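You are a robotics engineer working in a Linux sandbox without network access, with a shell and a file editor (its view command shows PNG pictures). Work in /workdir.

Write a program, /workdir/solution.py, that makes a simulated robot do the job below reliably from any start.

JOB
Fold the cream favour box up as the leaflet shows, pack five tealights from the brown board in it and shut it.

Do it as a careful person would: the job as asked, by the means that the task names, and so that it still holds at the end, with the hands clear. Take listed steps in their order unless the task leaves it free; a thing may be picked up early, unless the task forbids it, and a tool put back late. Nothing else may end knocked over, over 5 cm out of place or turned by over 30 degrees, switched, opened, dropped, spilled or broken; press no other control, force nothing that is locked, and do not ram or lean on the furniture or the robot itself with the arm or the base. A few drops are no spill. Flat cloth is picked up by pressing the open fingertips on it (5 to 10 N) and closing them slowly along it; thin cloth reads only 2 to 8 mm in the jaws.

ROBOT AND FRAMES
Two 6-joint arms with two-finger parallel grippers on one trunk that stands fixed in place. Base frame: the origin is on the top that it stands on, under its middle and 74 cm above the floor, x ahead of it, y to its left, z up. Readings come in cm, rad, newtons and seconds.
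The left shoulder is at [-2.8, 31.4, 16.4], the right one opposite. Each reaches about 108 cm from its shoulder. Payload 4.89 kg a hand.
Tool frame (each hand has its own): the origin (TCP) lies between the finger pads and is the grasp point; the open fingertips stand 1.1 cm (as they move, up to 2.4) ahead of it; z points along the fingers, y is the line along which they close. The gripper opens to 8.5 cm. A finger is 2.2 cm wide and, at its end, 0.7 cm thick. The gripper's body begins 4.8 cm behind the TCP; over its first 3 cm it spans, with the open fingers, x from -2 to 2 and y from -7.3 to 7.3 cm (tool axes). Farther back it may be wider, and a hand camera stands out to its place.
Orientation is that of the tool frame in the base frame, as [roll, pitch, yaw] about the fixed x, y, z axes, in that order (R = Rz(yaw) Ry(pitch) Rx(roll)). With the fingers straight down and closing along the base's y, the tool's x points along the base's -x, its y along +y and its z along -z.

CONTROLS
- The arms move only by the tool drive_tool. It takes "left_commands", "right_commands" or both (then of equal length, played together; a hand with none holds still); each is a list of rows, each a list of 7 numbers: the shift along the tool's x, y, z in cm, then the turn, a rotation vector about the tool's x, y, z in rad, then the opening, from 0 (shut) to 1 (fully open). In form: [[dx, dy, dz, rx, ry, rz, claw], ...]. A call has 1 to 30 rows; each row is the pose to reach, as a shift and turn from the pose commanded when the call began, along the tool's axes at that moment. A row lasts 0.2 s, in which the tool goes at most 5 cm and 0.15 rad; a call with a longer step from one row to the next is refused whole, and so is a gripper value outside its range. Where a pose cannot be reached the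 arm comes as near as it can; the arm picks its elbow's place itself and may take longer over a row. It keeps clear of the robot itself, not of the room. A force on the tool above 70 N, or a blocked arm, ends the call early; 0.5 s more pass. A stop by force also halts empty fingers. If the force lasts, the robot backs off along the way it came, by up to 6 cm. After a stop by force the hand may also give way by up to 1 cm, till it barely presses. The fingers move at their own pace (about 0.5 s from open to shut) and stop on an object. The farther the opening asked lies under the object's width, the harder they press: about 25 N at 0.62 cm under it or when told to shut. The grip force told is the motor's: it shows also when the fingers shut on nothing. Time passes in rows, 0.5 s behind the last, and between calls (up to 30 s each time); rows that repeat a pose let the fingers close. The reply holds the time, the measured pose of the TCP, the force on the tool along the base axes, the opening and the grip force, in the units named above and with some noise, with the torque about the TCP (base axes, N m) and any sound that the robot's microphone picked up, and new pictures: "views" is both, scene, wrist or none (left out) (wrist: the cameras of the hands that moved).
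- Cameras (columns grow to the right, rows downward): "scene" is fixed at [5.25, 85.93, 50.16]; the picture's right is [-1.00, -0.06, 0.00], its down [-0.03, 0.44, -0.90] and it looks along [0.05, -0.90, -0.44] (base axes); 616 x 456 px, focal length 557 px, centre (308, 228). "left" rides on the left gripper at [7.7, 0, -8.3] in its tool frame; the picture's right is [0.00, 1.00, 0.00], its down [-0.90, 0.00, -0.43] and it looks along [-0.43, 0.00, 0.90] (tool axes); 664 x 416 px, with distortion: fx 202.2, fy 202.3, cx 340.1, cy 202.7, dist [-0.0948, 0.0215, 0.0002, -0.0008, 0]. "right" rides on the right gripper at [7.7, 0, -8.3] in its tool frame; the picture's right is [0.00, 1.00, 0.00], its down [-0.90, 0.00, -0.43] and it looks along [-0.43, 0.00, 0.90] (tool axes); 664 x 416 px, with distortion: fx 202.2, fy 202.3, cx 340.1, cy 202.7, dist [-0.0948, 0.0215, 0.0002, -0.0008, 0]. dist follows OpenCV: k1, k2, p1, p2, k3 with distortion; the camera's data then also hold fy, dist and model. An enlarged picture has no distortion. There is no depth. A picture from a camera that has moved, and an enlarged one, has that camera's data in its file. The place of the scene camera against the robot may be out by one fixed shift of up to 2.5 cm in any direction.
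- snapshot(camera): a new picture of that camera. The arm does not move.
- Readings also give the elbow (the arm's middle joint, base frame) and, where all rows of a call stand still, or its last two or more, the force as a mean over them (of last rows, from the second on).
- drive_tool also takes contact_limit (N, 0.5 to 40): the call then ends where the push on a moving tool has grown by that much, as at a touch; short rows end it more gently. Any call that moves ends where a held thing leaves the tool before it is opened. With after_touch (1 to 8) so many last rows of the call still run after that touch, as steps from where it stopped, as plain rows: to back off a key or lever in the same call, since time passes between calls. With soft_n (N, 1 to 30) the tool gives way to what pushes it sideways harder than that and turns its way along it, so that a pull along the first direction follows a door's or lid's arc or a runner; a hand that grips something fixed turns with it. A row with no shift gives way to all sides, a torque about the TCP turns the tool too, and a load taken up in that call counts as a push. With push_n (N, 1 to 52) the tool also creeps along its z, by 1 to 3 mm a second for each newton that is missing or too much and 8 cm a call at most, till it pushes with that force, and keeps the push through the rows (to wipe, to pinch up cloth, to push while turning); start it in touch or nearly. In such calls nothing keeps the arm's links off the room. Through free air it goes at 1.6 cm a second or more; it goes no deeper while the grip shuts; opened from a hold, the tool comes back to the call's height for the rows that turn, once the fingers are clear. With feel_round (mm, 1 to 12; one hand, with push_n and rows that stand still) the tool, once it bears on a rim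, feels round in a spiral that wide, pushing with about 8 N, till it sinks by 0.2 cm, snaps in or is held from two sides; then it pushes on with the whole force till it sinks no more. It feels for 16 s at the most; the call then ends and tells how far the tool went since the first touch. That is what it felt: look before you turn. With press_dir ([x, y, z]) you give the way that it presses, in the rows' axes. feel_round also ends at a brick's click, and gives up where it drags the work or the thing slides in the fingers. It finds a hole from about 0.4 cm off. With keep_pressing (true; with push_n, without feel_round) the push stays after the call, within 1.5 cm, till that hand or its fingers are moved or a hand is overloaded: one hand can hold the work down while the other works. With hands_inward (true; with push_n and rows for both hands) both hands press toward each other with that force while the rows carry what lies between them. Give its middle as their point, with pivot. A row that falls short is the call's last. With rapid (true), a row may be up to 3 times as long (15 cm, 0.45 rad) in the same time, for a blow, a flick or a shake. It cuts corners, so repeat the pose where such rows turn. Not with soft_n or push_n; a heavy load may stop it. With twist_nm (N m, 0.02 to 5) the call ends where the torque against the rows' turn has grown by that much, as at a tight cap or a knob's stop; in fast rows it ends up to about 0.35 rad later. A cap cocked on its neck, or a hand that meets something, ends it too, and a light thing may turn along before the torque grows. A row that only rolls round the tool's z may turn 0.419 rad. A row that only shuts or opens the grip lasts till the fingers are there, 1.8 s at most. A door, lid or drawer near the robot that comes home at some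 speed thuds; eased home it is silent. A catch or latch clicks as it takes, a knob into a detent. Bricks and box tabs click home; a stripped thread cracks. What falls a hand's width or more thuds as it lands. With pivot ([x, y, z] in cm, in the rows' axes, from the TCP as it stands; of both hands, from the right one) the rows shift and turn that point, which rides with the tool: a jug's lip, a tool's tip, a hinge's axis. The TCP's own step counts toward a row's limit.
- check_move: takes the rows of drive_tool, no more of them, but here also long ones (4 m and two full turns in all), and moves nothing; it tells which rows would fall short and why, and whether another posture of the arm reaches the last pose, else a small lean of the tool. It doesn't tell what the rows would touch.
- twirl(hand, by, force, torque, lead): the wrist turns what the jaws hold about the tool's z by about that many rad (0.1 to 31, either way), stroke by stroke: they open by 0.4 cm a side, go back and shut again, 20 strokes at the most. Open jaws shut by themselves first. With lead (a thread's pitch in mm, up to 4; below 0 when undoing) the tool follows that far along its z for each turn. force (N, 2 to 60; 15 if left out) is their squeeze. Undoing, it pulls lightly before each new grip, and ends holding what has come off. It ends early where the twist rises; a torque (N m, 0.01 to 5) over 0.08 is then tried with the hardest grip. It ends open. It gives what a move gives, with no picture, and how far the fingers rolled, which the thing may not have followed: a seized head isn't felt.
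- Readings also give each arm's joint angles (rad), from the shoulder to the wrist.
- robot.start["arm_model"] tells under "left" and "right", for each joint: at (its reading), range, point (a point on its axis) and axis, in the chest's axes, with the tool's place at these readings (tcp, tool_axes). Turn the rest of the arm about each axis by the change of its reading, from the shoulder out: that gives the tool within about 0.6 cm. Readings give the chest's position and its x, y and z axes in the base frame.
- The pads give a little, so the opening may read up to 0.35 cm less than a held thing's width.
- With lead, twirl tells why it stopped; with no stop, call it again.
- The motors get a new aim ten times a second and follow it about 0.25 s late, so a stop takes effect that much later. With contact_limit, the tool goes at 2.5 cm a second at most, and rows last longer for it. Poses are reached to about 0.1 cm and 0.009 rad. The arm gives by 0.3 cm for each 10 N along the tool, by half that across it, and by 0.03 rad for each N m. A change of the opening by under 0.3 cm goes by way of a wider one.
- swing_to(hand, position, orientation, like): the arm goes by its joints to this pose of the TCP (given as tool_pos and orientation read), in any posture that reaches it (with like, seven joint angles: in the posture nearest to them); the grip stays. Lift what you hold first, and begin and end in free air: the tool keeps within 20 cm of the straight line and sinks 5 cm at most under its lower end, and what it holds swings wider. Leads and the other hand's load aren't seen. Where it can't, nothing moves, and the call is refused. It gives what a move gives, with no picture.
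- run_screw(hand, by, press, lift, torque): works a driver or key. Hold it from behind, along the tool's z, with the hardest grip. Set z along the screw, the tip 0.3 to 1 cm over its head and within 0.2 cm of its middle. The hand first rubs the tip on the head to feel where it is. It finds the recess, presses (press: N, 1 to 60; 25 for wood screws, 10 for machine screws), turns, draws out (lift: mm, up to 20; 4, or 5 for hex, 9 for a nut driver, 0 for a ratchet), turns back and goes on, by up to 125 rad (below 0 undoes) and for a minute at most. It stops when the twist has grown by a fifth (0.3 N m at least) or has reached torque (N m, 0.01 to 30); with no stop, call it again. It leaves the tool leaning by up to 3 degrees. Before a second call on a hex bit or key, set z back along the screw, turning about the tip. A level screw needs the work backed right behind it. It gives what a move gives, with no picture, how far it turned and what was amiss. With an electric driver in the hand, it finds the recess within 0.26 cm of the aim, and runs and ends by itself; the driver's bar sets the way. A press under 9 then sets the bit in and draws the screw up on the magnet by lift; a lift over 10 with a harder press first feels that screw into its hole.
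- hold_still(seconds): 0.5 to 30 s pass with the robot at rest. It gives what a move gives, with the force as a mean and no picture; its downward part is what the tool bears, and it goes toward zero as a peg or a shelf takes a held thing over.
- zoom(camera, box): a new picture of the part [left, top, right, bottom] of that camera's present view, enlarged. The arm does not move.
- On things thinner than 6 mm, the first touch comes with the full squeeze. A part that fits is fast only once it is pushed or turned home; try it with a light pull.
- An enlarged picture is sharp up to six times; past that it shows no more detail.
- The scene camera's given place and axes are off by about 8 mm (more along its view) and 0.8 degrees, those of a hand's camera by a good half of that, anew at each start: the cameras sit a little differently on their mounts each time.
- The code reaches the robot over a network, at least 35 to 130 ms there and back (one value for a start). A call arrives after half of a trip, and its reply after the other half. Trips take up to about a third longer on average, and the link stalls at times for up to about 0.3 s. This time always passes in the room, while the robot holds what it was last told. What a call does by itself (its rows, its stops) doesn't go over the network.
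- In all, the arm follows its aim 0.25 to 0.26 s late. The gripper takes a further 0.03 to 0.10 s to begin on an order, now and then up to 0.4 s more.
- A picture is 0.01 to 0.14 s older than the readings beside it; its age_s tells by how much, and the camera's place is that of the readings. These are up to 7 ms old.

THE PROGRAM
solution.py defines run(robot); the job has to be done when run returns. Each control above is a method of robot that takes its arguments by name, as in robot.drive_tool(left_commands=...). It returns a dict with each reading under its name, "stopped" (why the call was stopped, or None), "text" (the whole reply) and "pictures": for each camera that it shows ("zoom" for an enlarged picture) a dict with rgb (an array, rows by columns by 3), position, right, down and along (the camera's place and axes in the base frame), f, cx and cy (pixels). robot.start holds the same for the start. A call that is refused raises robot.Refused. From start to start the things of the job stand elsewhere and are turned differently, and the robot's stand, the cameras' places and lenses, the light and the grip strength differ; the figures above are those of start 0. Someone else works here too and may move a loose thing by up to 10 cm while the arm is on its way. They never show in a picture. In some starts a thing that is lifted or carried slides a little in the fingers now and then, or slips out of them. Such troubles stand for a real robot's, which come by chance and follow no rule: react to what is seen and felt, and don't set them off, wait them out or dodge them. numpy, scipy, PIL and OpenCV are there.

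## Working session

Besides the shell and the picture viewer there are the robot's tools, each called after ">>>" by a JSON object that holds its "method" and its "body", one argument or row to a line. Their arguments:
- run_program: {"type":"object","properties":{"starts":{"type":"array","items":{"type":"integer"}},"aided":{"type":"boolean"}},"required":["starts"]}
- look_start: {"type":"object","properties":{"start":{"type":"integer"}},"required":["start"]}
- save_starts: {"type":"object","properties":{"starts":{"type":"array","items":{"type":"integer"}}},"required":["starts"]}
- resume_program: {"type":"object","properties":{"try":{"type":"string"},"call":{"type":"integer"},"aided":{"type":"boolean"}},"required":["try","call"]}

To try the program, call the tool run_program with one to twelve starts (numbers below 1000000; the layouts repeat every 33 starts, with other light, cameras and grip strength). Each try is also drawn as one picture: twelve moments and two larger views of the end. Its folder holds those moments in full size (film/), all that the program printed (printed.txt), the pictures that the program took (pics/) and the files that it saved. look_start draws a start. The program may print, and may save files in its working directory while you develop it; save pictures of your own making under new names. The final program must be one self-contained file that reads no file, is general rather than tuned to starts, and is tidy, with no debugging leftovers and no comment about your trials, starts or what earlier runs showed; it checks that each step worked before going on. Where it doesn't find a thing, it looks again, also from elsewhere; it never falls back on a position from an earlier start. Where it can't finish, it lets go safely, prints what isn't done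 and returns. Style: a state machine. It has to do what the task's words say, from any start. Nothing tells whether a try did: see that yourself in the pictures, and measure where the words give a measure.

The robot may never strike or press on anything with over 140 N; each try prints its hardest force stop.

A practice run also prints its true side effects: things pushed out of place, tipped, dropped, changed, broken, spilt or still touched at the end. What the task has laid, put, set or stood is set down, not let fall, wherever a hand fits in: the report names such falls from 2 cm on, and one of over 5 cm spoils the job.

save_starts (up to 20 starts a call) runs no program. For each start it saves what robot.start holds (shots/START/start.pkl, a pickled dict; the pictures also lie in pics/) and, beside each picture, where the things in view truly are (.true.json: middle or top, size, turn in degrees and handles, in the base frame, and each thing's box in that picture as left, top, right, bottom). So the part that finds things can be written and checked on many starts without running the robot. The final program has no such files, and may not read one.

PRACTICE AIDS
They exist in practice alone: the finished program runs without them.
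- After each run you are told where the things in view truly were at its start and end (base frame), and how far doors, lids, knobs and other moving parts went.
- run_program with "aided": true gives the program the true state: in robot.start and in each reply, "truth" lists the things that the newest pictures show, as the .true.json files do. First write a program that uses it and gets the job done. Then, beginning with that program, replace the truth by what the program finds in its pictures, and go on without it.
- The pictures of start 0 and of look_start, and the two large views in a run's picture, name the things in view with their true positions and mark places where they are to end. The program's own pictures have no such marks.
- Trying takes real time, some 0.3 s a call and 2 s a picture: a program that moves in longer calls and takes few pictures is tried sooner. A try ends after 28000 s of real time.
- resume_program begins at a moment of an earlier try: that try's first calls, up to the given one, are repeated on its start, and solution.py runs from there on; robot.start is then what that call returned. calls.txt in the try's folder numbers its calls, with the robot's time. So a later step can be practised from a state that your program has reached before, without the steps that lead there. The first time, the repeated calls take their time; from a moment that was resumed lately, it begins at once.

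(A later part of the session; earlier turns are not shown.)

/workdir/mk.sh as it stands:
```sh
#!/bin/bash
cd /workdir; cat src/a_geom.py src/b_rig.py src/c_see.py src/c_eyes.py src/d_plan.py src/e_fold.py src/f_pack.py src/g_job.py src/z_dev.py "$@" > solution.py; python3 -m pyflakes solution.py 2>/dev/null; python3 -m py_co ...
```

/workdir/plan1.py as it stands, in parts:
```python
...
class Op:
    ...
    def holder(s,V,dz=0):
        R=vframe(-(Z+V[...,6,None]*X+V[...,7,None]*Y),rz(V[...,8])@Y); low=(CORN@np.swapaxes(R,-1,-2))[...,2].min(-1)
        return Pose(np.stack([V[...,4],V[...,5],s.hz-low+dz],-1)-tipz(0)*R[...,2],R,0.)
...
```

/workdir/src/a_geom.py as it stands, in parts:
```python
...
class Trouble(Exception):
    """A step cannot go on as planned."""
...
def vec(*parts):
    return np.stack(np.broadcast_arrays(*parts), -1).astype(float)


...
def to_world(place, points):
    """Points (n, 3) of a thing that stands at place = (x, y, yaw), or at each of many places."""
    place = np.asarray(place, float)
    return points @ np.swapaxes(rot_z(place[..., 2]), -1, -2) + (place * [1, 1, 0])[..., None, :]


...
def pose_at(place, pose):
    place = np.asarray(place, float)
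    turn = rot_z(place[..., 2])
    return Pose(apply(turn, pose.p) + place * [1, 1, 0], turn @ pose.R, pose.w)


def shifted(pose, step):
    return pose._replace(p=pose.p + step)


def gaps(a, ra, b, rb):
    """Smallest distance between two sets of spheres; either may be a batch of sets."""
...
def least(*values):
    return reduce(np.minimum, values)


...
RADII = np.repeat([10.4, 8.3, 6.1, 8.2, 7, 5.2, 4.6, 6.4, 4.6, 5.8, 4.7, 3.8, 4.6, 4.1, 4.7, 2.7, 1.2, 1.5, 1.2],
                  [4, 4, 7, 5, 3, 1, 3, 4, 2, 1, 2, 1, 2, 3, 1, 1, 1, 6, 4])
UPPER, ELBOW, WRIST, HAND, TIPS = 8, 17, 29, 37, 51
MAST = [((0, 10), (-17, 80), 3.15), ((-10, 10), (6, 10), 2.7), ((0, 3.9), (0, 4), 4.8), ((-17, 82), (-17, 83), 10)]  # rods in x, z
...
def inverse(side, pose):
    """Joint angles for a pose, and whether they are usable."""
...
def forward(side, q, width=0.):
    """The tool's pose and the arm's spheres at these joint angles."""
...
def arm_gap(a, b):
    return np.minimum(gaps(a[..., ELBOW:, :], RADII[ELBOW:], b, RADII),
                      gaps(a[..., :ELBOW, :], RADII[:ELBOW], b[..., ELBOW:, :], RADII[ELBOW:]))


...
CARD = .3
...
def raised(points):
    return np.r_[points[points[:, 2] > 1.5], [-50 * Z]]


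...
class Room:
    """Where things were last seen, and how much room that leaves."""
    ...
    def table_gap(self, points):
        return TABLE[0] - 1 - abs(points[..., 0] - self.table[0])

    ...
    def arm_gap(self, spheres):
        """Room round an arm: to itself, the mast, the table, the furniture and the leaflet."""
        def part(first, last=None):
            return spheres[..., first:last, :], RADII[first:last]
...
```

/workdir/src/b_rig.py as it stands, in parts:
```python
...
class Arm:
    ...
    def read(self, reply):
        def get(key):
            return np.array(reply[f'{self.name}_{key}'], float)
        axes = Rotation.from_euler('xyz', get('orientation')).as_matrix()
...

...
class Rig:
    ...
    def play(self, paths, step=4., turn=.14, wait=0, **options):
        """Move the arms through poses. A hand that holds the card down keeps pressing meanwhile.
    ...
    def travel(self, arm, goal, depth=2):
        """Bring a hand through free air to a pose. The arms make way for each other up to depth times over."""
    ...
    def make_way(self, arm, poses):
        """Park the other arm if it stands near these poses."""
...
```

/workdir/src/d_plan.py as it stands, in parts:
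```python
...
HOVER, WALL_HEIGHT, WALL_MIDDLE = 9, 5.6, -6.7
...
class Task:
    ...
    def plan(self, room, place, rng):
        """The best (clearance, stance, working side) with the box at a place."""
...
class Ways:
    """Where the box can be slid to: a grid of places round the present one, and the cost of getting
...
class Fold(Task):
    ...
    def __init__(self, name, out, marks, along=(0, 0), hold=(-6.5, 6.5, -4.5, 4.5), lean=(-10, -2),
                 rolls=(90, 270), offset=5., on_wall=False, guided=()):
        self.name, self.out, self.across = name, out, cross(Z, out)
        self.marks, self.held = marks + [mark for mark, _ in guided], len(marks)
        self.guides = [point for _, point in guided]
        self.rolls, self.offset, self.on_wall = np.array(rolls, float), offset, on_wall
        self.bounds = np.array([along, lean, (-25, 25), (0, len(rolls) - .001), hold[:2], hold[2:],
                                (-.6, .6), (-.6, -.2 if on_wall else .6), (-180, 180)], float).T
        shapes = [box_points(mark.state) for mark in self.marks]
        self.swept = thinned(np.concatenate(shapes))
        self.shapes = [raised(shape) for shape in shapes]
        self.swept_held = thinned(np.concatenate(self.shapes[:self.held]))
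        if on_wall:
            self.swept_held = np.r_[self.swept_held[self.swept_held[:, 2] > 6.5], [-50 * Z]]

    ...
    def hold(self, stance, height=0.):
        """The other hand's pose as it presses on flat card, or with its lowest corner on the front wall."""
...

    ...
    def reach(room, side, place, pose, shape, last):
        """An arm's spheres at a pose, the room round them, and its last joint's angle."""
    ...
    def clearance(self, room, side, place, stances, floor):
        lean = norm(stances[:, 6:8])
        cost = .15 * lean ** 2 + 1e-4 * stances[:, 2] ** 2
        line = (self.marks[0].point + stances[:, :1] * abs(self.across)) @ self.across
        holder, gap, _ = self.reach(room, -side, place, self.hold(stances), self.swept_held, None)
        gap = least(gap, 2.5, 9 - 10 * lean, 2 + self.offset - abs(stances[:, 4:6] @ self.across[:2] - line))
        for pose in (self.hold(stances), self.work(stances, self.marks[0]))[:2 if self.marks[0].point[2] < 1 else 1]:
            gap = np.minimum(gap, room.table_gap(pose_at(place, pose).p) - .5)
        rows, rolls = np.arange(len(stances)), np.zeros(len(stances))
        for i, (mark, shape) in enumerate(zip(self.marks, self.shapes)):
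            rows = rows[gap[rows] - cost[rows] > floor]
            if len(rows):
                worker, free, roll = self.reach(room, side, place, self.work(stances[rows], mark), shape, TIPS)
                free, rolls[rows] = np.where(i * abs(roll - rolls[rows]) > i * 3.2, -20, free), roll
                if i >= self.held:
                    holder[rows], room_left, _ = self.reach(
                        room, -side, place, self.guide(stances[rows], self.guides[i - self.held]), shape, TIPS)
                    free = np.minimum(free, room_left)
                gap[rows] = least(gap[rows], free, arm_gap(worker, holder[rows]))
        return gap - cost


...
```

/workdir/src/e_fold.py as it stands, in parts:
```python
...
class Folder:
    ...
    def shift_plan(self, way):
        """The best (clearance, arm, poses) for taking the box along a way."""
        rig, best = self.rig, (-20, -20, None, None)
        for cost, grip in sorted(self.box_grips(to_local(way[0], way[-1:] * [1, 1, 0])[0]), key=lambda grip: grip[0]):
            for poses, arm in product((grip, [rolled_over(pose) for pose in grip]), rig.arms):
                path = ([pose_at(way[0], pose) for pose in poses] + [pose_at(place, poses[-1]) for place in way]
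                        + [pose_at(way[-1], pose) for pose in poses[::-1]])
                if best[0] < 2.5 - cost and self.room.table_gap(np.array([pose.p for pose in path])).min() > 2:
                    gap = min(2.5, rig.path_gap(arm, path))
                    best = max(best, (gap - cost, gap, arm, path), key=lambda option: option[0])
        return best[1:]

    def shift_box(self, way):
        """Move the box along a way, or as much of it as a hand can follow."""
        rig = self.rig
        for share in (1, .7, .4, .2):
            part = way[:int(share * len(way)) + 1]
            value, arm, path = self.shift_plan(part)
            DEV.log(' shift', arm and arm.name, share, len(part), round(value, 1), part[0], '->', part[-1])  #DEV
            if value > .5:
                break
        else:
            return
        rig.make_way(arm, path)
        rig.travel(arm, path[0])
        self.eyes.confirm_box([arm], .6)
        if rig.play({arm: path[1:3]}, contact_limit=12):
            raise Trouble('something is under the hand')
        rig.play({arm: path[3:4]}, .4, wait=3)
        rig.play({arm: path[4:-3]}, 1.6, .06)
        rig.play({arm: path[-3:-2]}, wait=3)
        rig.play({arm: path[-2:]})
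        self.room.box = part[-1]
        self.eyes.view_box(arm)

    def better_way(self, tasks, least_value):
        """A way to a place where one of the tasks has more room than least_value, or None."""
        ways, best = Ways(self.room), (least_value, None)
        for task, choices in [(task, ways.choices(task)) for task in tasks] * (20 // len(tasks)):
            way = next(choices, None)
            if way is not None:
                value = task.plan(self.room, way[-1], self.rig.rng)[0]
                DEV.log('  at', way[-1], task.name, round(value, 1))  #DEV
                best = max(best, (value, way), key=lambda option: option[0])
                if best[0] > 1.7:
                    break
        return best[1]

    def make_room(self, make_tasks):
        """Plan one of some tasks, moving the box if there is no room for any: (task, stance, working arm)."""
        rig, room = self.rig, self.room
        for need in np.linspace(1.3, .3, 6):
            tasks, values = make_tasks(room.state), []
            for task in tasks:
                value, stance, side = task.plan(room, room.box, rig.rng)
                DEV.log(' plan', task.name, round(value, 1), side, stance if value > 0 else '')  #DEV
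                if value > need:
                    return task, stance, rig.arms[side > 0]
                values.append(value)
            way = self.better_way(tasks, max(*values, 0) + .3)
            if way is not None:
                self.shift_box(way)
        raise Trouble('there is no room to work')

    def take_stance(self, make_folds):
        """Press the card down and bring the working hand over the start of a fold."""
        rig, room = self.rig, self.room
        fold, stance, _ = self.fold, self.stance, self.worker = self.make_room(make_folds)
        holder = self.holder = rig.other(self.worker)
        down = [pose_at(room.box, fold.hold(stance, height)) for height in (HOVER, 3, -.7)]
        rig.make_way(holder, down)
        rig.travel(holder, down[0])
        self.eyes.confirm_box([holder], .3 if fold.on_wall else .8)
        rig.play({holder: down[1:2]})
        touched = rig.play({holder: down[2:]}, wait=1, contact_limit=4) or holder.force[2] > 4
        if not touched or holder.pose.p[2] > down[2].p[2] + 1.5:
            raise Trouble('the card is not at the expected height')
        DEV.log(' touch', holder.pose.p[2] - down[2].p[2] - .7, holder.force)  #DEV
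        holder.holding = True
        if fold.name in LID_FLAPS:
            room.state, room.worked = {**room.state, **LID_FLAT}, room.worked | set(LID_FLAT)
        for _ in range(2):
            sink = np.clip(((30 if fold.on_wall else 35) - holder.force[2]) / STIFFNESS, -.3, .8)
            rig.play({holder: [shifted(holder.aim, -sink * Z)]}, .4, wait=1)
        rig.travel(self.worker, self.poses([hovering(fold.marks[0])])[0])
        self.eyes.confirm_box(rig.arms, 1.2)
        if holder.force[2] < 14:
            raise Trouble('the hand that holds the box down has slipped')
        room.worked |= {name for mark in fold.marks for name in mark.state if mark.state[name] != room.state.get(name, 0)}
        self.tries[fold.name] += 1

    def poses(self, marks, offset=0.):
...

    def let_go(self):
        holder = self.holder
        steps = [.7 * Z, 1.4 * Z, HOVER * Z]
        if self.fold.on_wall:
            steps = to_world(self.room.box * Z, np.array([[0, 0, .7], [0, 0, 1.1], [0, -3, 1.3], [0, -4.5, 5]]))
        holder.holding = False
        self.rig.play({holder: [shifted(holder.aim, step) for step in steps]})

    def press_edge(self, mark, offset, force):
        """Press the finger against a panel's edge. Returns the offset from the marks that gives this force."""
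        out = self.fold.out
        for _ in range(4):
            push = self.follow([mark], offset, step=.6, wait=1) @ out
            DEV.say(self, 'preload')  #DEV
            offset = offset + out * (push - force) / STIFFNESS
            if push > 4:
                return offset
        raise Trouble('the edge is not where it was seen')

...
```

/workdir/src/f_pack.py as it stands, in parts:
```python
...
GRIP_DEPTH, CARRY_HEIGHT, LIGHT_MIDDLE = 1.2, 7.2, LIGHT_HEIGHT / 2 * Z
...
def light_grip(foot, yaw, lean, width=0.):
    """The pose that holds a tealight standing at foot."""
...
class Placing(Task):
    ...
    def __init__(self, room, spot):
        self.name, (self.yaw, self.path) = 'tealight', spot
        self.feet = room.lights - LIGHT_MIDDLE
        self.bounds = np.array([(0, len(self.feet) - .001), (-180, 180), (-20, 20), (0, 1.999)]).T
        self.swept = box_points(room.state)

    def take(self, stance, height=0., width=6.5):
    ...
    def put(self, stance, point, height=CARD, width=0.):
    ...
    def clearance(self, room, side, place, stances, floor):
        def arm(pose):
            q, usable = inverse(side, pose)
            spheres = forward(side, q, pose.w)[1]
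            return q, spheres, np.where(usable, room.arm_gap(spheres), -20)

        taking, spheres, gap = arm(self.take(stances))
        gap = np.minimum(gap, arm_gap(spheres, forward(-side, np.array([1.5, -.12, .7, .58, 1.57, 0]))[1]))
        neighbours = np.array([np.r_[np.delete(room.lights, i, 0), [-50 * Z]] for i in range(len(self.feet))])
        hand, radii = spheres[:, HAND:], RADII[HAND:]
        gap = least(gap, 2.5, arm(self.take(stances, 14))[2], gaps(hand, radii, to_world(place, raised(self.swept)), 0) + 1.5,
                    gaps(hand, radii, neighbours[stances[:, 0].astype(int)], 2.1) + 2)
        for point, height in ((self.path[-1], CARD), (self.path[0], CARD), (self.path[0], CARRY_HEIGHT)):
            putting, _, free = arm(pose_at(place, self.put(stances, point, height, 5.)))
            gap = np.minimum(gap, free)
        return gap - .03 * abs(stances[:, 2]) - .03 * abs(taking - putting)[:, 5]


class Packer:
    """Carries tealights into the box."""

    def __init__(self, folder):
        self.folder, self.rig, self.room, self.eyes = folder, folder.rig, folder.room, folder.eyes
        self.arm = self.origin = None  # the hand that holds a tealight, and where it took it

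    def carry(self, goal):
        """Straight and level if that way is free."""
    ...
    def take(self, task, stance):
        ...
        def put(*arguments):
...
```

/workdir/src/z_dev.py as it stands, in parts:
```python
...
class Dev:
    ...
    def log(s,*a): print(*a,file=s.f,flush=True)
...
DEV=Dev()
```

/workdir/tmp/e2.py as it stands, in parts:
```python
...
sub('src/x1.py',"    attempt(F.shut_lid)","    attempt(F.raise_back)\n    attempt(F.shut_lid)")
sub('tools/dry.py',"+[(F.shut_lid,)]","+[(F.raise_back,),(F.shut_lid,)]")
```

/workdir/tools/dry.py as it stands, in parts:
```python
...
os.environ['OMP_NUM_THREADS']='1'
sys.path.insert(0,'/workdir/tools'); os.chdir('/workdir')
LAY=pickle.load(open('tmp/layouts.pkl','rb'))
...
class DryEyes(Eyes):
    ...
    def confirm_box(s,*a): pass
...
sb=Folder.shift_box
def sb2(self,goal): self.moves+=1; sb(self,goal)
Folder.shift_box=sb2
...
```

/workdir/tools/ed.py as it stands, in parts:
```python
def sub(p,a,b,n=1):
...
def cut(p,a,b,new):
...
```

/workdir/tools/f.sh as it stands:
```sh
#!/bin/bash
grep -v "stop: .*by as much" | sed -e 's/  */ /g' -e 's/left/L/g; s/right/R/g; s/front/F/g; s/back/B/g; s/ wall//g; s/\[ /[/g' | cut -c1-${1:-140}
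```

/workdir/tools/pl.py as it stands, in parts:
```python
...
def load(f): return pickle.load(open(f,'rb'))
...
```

```bash
cd /workdir && python3 - <<'E'
import sys; sys.path.insert(0,'/workdir/tools')
from ed import *
A='src/a_geom.py'; P='src/d_plan.py'; F='src/e_fold.py'; K='src/f_pack.py'; B='src/b_rig.py'
sub(F,"""                if best[0] < 2.5 - cost and self.room.table_gap(np.array([pose.p for pose in path])).min() > 2:
""","""                backed = poses[-1].w == 0 or self.room.table_gap(np.array([pose.p for pose in path])).min() > 2
                if backed and best[0] < 2.5 - cost:
""")
cut(F,"    def shift_box(","        rig.make_way(arm, path)\n        rig.travel(arm, path[0])\n        self.eyes.confirm_box([arm], .6)",'''    def shift_legs(self, way, most=3):
        """A way as legs (arm, poses, place reached), each as long as a hand can follow; empty if that fails."""
        for share in (1, .65, .35)[:3 if most > 1 else 1]:
            end = int(np.ceil(share * (len(way) - 1)))
            gap, arm, path = self.shift_plan(way[:end + 1])
            if gap > .5:
                rest = self.shift_legs(way[end:], most - 1) if end < len(way) - 1 else []
                return [(arm, path, way[end])] + rest if rest or end == len(way) - 1 else []
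        return []

    def shift_box(self, arm, path, place):
        rig = self.rig
        DEV.log(' shift', arm.name, len(path) - 8, self.room.box, '->', place)  #DEV
''')
sub(F,"self.room.box = part[-1]","self.room.box = place")
cut(F,"    def better_way(","    def make_room(",'''    def better_place(self, tasks, least_value):
        """The legs of a way to a place where one of the tasks has more room than least_value."""
        ways, legs = Ways(self.room), []
        for task, choices in [(task, ways.choices(task)) for task in tasks] * (24 // len(tasks)):
            way = next(choices, None)
            if way is not None and least_value < 1.7:
                value = task.plan(self.room, way[-1], self.rig.rng)[0]
                found = self.shift_legs(way) if value > least_value else []
                DEV.log('  at', way[-1], task.name, round(value, 1), len(found))  #DEV
                if found:
                    legs, least_value = found, value
        return legs

''')
sub(F,"""            way = self.better_way(tasks, max(*values, 0) + .3)
            if way is not None:
                self.shift_box(way)
""","""            for leg in self.better_place(tasks, max(*values, 0) + .3)[:1]:
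                self.shift_box(*leg)
""")
sub(F,"""            way = next(choices, None)
            if way is not None and least_value < 1.7:
""","""            way = next(choices, None) if least_value < 1.7 else None
            if way is not None:
""")
sub('tools/dry.py',"def sb2(self,goal): self.moves+=1; sb(self,goal)","def sb2(self,*a): self.moves+=1; sb(self,*a)")
sub(P,"self.rolls, self.offset, self.on_wall = np.array(rolls, float), offset, on_wall","self.rolls, self.offset, self.on_wall = np.array(rolls, float), offset, on_wall\n        self.hover = 5 if on_wall else HOVER")
sub(P,"""        for pose in (self.hold(stances), self.work""","""        gap = np.minimum(gap, self.reach(room, -side, place, self.hold(stances, self.hover), self.shapes[0], None)[1] + .7)
        for pose in (self.hold(stances), self.work""")
sub(F,"for height in (HOVER, 3, -.7)]","for height in (fold.hover, 3, -.7)]")
cut(F,"    def let_go(","    def press_edge(",'''    def let_go(self):
        holder, holder.holding = self.holder, False
        self.rig.play({holder: [shifted(holder.aim, rise * Z) for rise in (.7, 1.4, self.fold.hover + .5)]})

''')
sub(F,"holder, holder.holding = self.holder, False\n","holder = self.holder\n        holder.holding = False\n")
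E
./mk.sh; (TAG=a timeout 580 python3 tools/dry.py 4 9 10 11 12 13 15 17 > tmp/da.out 2>&1 &) ; TAG=b timeout 580 python3 tools/dry.py 16 19 20 21 29 18 25; sleep 5; cat tmp/da.out
```

```text
16 01000111110000000 DONE bad 0 sim 896 cpu 87
19 11001111110000000 DONE bad 0 sim 976 cpu 83
20 11000010110000000 DONE bad 0 sim 905 cpu 56
21 11000011010000000 DONE bad 0 sim 937 cpu 47
29 11000010120000000 DONE bad 0 sim 927 cpu 96
18 11000000010000000 DONE bad 0 sim 834 cpu 49
25 01000110010000000 DONE bad 0 sim 850 cpu 37
4 01001001020001010 DONE bad 0 sim 940 cpu 130
9 01000121110000T0T0T FAILED there is no room to work there is no room to work there is no room to work bad 0 sim 794 cpu 206
10 01000100100000000 DONE bad 0 sim 833 cpu 43
11 01000000000000000 DONE bad 0 sim 809 cpu 35
```

```bash
cd /workdir && sed -n '/#### start 9/,/TROUBLE/p' tmp/drya.txt | grep -v "stop:\|touch\|inspect\|held" | tools/f.sh 120 | sed -n '/== pack/,$p' | head -40; python3 -c "
import pickle; l=pickle.load(open('tmp/layouts.pkl','rb'))[9]; print(l['tl'],l['board'])"; cat tmp/da.out | tail -4
```

```text
== pack [661] t=667.4000000000003 cpu=176 real=178
 plan tealight 2.2 1 [4.8 50.53 -9.24 0.74]
 down -0.1
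 packed [] 1 4
== pack [675] t=689.0000000000003 cpu=176 real=179
 plan tealight 2.5 -1 [0.22 -86.15 0.26 1.75]
 down -0.1
 packed [] 2 3
== pack [689] t=714.6000000000003 cpu=177 real=180
 plan tealight 2.3 -1 [2.85 -22.18 -5.55 1.33]
 down -0.1
 packed [] 3 2
== pack [702] t=735.4000000000001 cpu=177 real=180
 plan tealight 2.2 -1 [1.79 -144.21 9.77 1.05]
 down -0.1
 packed [] 4 1
== pack [717] t=758.3999999999999 cpu=178 real=181
 plan tealight -0.3 -1 
 at [21.8 -0.2 6. ] tealight -0.3 0
 at [21.8 13.3 90. ] tealight -0.3 0
 at [21.8 7.3 12. ] tealight -0.3 0
 at [20.3 5.8 66. ] tealight -0.3 0
 at [21.8 19.3 102. ] tealight -1.8 0
 at [14.3 -1.7 -6. ] tealight -0.4 0
 at [12.8 8.8 -24. ] tealight -0.3 0
 at [11.3 13.3 54. ] tealight -0.8 0
 at [20.3 2.8 54. ] tealight -0.3 0
 at [18.8 25.3 120. ] tealight -0.3 0
 at [8.3 16.3 102. ] tealight -0.3 0
 at [20.3 -1.7 0. ] tealight -0.3 0
 at [21.8 17.8 90. ] tealight -1.5 0
 at [9.8 11.8 48. ] tealight -1.3 0
 at [9.8 10.3 -30. ] tealight -0.7 0
 at [20.3 5.8 0. ] tealight -0.3 0
 at [8.3 19.3 114. ] tealight -20 0
 at [20.3 8.8 72. ] tealight -0.3 0
 at [20.3 25.3 102. ] tealight -1.4 0
 at [14.3 17.8 -30. ] tealight -0.4 0
 at [3.8 20.8 60. ] tealight -0.3 0
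 at [14.3 -1.7 6. ] tealight -0.4 0
[[ 11.8        -22.        ]
 [  7.86901356 -30.29441653]
 [ 16.84709002 -29.66660827]
 [  6.75290998 -14.33339173]
 [ 15.73098644 -13.70558347]] (array([ 11.8, -22. ]), -176.0)
4 01001001020001010 DONE bad 0 sim 940 cpu 130
9 01000121110000T0T0T FAILED there is no room to work there is no room to work there is no room to work bad 0 sim 794 cpu 206
10 01000100100000000 DONE bad 0 sim 833 cpu 43
11 01000000000000000 DONE bad 0 sim 809 cpu 35
```

```bash
cd /workdir && cat > tmp/l1.py <<'E'
import os,pickle; os.environ['OMP_NUM_THREADS']='1'
exec(''.join(open(f'/workdir/src/{n}.py').read() for n in('a_geom','d_plan','f_pack')))
np.set_printoptions(precision=1,suppress=True,linewidth=200)
LAY=pickle.load(open('/workdir/tmp/layouts.pkl','rb'))
yaw=np.arange(-180,180,5.)
for n in range(33):
    l=LAY[n]; T=Room(); T.box,T.board,T.leaflet=(np.array([*l[k][0][:2],l[k][1]],float) for k in('box','board','lf')); T.table=np.array([T.leaflet[0]-12.6*np.sign(T.leaflet[0]),0])
    for p in l['tl']:
        out=[]
        for side in(1,-1):
          for lean in (0,10,20,30):
            res=[]
            for h in (0,7,12):
                g=[]
                for s in (1,-1):
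                    P=light_grip(vec(*p[:2],.9+h),yaw,s*lean+0*yaw,6.5); q,ok=inverse(side,P); S=forward(side,q,6.5)[1]
                    g.append(np.where(ok,least(T.arm_gap(S),arm_gap(S,forward(-side,np.array([1.5,-.12,.7,.58,1.57,0]))[1])),-20))
                res.append(np.concatenate(g))
            out.append([least(*res[:2]).max(),least(*res).max()])
        out=np.array(out)
        if out[[1,5],1].max()<1.5: print(n,np.array(p[:2]),'R',out[:4,0],out[:4,1],'L',out[4:,0],out[4:,1])
E
python3 tmp/l1.py; cat tmp/da.out | tail -4
```

```text
0 [  1.8 -29.1] R [-20.  -20.  -20.   -5.5] [-20.  -20.  -20.   -6.2] L [-2.1 -0.2  0.9  0.6] [-2.1 -0.2  0.9  0.6]
4 [  6.3 -29.1] R [-20.  -20.  -20.   -0.2] [-20.  -20.  -20.   -1.3] L [-2.7 -0.9  1.4  1.7] [-2.7 -0.9  1.4  1.7]
4 [ 15.1 -31. ] R [-20.  -20.   -0.1   3.1] [-20.  -20.   -0.1   2.4] L [-1.4  0.5  2.8  3.8] [-1.4  0.5  2.8  3.8]
9 [  7.9 -30.3] R [-20.  -20.  -20.   -0.3] [-20.  -20.  -20.   -1.7] L [-3.7 -1.9  0.3  1.5] [-3.7 -1.9  0.3  1.5]
12 [ 14.8 -30.6] R [-20.  -20.   -0.    3.2] [-20.  -20.   -0.    2.5] L [-1.3  0.6  2.9  3.9] [-1.3  0.6  2.9  3.9]
16 [ 6.2 26.8] R [-0.5  1.5  3.1  2.9] [-0.5  1.5  3.1  2.9] L [-20.  -20.   -4.4  -0.4] [-20.  -20.   -4.8  -1.8]
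21 [15.1 30.8] R [-1.3  0.6  2.9  4. ] [-1.3  0.6  2.9  4. ] L [-20.  -20.    0.    3.2] [-20.  -20.    0.    2.5]
25 [  3.5 -12.1] R [-2.5  2.3  2.2  3.5] [-5.5 -0.6  1.6  2.6] L [-2.   1.4  5.2  5.2] [-2.   1.4  5.2  5.2]
28 [  1.5 -29.3] R [-20.  -20.  -20.   -5.8] [-20.  -20.  -20.   -6.5] L [-2.2 -0.3  0.8  0.4] [-2.2 -0.3  0.8  0.4]
29 [-0.1 29.8] R [-2.1 -0.2  0.6  0.1] [-2.1 -0.2  0.6  0. ] L [-20.  -20.  -20.   -7.2] [-20.  -20.  -20.   -7.8]
30 [  6.3 -27.6] R [-20.  -20.   -4.4  -0.4] [-20.  -20.   -5.1  -2. ] L [-1.3  0.6  2.8  2.4] [-1.3  0.6  2.8  2.4]
10 01000100100000000 DONE bad 0 sim 833 cpu 43
11 01000000000000000 DONE bad 0 sim 809 cpu 35
12 01000110010000010 DONE bad 0 sim 861 cpu 58
13 01001010010000000 DONE bad 0 sim 874 cpu 46
```

```bash
cd /workdir && python3 - <<'E'
import sys; sys.path.insert(0,'/workdir/tools')
from ed import *
A='src/a_geom.py'; P='src/d_plan.py'; F='src/e_fold.py'; K='src/f_pack.py'; B='src/b_rig.py'
cut(F,"        for need in np.linspace(1.3","    def take_stance(",'''        for need in np.linspace(1.3, .5, 6):
            tasks, best = make_tasks(room.state), (-np.inf,)
            for task in tasks:
                if best[0] < need:
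                    value, stance, side = task.plan(room, room.box, rig.rng)
                    DEV.log(' plan', task.name, round(value, 1), side, stance if value > 0 else '')  #DEV
                    best = max(best, (value, task, stance, rig.arms[side > 0]), key=lambda option: option[0])
            legs = self.better_place(tasks, max(best[0], 0) + .3) if best[0] < need else []
            if legs:
                self.shift_box(*legs[0])
            elif best[0] > .3:
                return best[1:]
        raise Trouble('there is no room to work')

''')
sub(F,"""                return best[1:]
        raise""","""                return best[1:]
            else:
                break
        raise""")
sub(K,"(-20, 20)","(-30, 30)")
cut(K,"        taking, spheres, gap = arm(self.take(stances))","class Packer",'''        box, idle = to_world(place, raised(self.swept)), forward(-side, np.array([1.7, -.12, .7, .58, 1.57, 0]))[1]
        neighbours = np.array([np.r_[np.delete(room.lights, i, 0), [-50 * Z]] for i in range(len(self.feet))])
        taking, spheres, gap = arm(self.take(stances))
        hand, radii = spheres[:, HAND:], RADII[HAND:]
        gap = least(gap + .5, arm_gap(spheres, idle) + .5, arm(self.take(stances, 12))[2] + .5, gaps(hand, radii, box, 0) + 1.5,
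                    gaps(hand, radii, neighbours[stances[:, 0].astype(int)], 2.1) + 2)
        for point, height in ((self.path[-1], CARD), (self.path[0], CARD), (self.path[0], CARRY_HEIGHT + 3)):
            pose = self.put(stances, point, height, 5.)
            putting, spheres, free = arm(pose_at(place, pose))
            finger = pose.p - (WALL_HEIGHT - 3) * pose.R[..., 2] / -pose.R[:, 2:, 2]
            gap = least(gap, free, gaps(spheres[:, HAND:FINGERS], RADII[HAND:FINGERS], box, 0) + 1.5,
                        1.5 + 3 * ([7.1, 4.9] - abs(finger[:, :2])).min(1))
        return np.minimum(gap, 2.6 - .03 * abs(stances[:, 2]) - .03 * abs(taking - putting)[:, 5])


''')
sub(A,"UPPER, ELBOW, WRIST, HAND, TIPS = 8, 17, 29, 37, 51","UPPER, ELBOW, WRIST, HAND, FINGERS, TIPS = 8, 17, 29, 37, 45, 51")
E
./mk.sh; (TAG=a timeout 280 python3 tools/dry.py 9 0 26 27 > tmp/da.out 2>&1 &) ; TAG=b timeout 280 python3 tools/dry.py 28 29 30 31 32; sleep 5; cat tmp/da.out; grep -h "plan tealight" tmp/dry[ab].txt | awk '{printf "%s ", $3}'
```

```text
28 01001112100000010 DONE bad 0 sim 935 cpu 91
29 11000010120000000 DONE bad 0 sim 933 cpu 47
30 01011110100000011 DONE bad 0 sim 916 cpu 50
31 01010100110000010 DONE bad 0 sim 915 cpu 51
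9 01000121110000010 DONE bad 0 sim 912 cpu 51
0 00011100010000000 DONE bad 1 sim 868 cpu 34
26 01001001100000000 DONE bad 0 sim 836 cpu 36
27 0100011101T0T0T FAILED no free way for the right arm no free way for the right arm no free way for the right arm bad 0 sim 778 cpu 38
2.3 2.0 2.2 2.4 2.0 2.2 2.0 2.5 2.3 2.0 2.5 2.1 2.0 1.9 2.1 2.6 2.3 2.0 2.0 2.2 grep: tmp/drya.txt: binary file matches
```

```bash
pkill -f dry.py; cd /workdir; ls; wc -l src/*; cat mk.sh; cat tools/f.sh
```

```text
__pycache__
e1.py
e10.py
e2.py
e3.py
e4.py
e5.py
e6.py
e7.py
e8.py
e9.py
kin0.py
lib0.py
lib1.py
mk.sh
ops1.py
ops2.py
pics
plan1.py
runs
shots
solution.py
src
src_046
src_048
start0
tmp
tools
   403 src/a_geom.py
   215 src/b_rig.py
   153 src/c_eyes.py
   310 src/c_see.py
   294 src/d_plan.py
   352 src/e_fold.py
   152 src/f_pack.py
   156 src/g_job.py
    30 src/x1.py
     9 src/x2.py
    47 src/x3.py
    50 src/y_truth.py
    43 src/z_dev.py
  2214 total
#!/bin/bash
cd /workdir; cat src/a_geom.py src/b_rig.py src/c_see.py src/c_eyes.py src/d_plan.py src/e_fold.py src/f_pack.py src/g_job.py src/z_dev.py "$@" > solution.py; python3 -m pyflakes solution.py 2>/dev/null; python3 -m py_compile solution.py
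#!/bin/bash
grep -v "stop: .*by as much" | sed -e 's/  */ /g' -e 's/left/L/g; s/right/R/g; s/front/F/g; s/back/B/g; s/ wall//g; s/\[ /[/g' | cut -c1-${1:-140}
```

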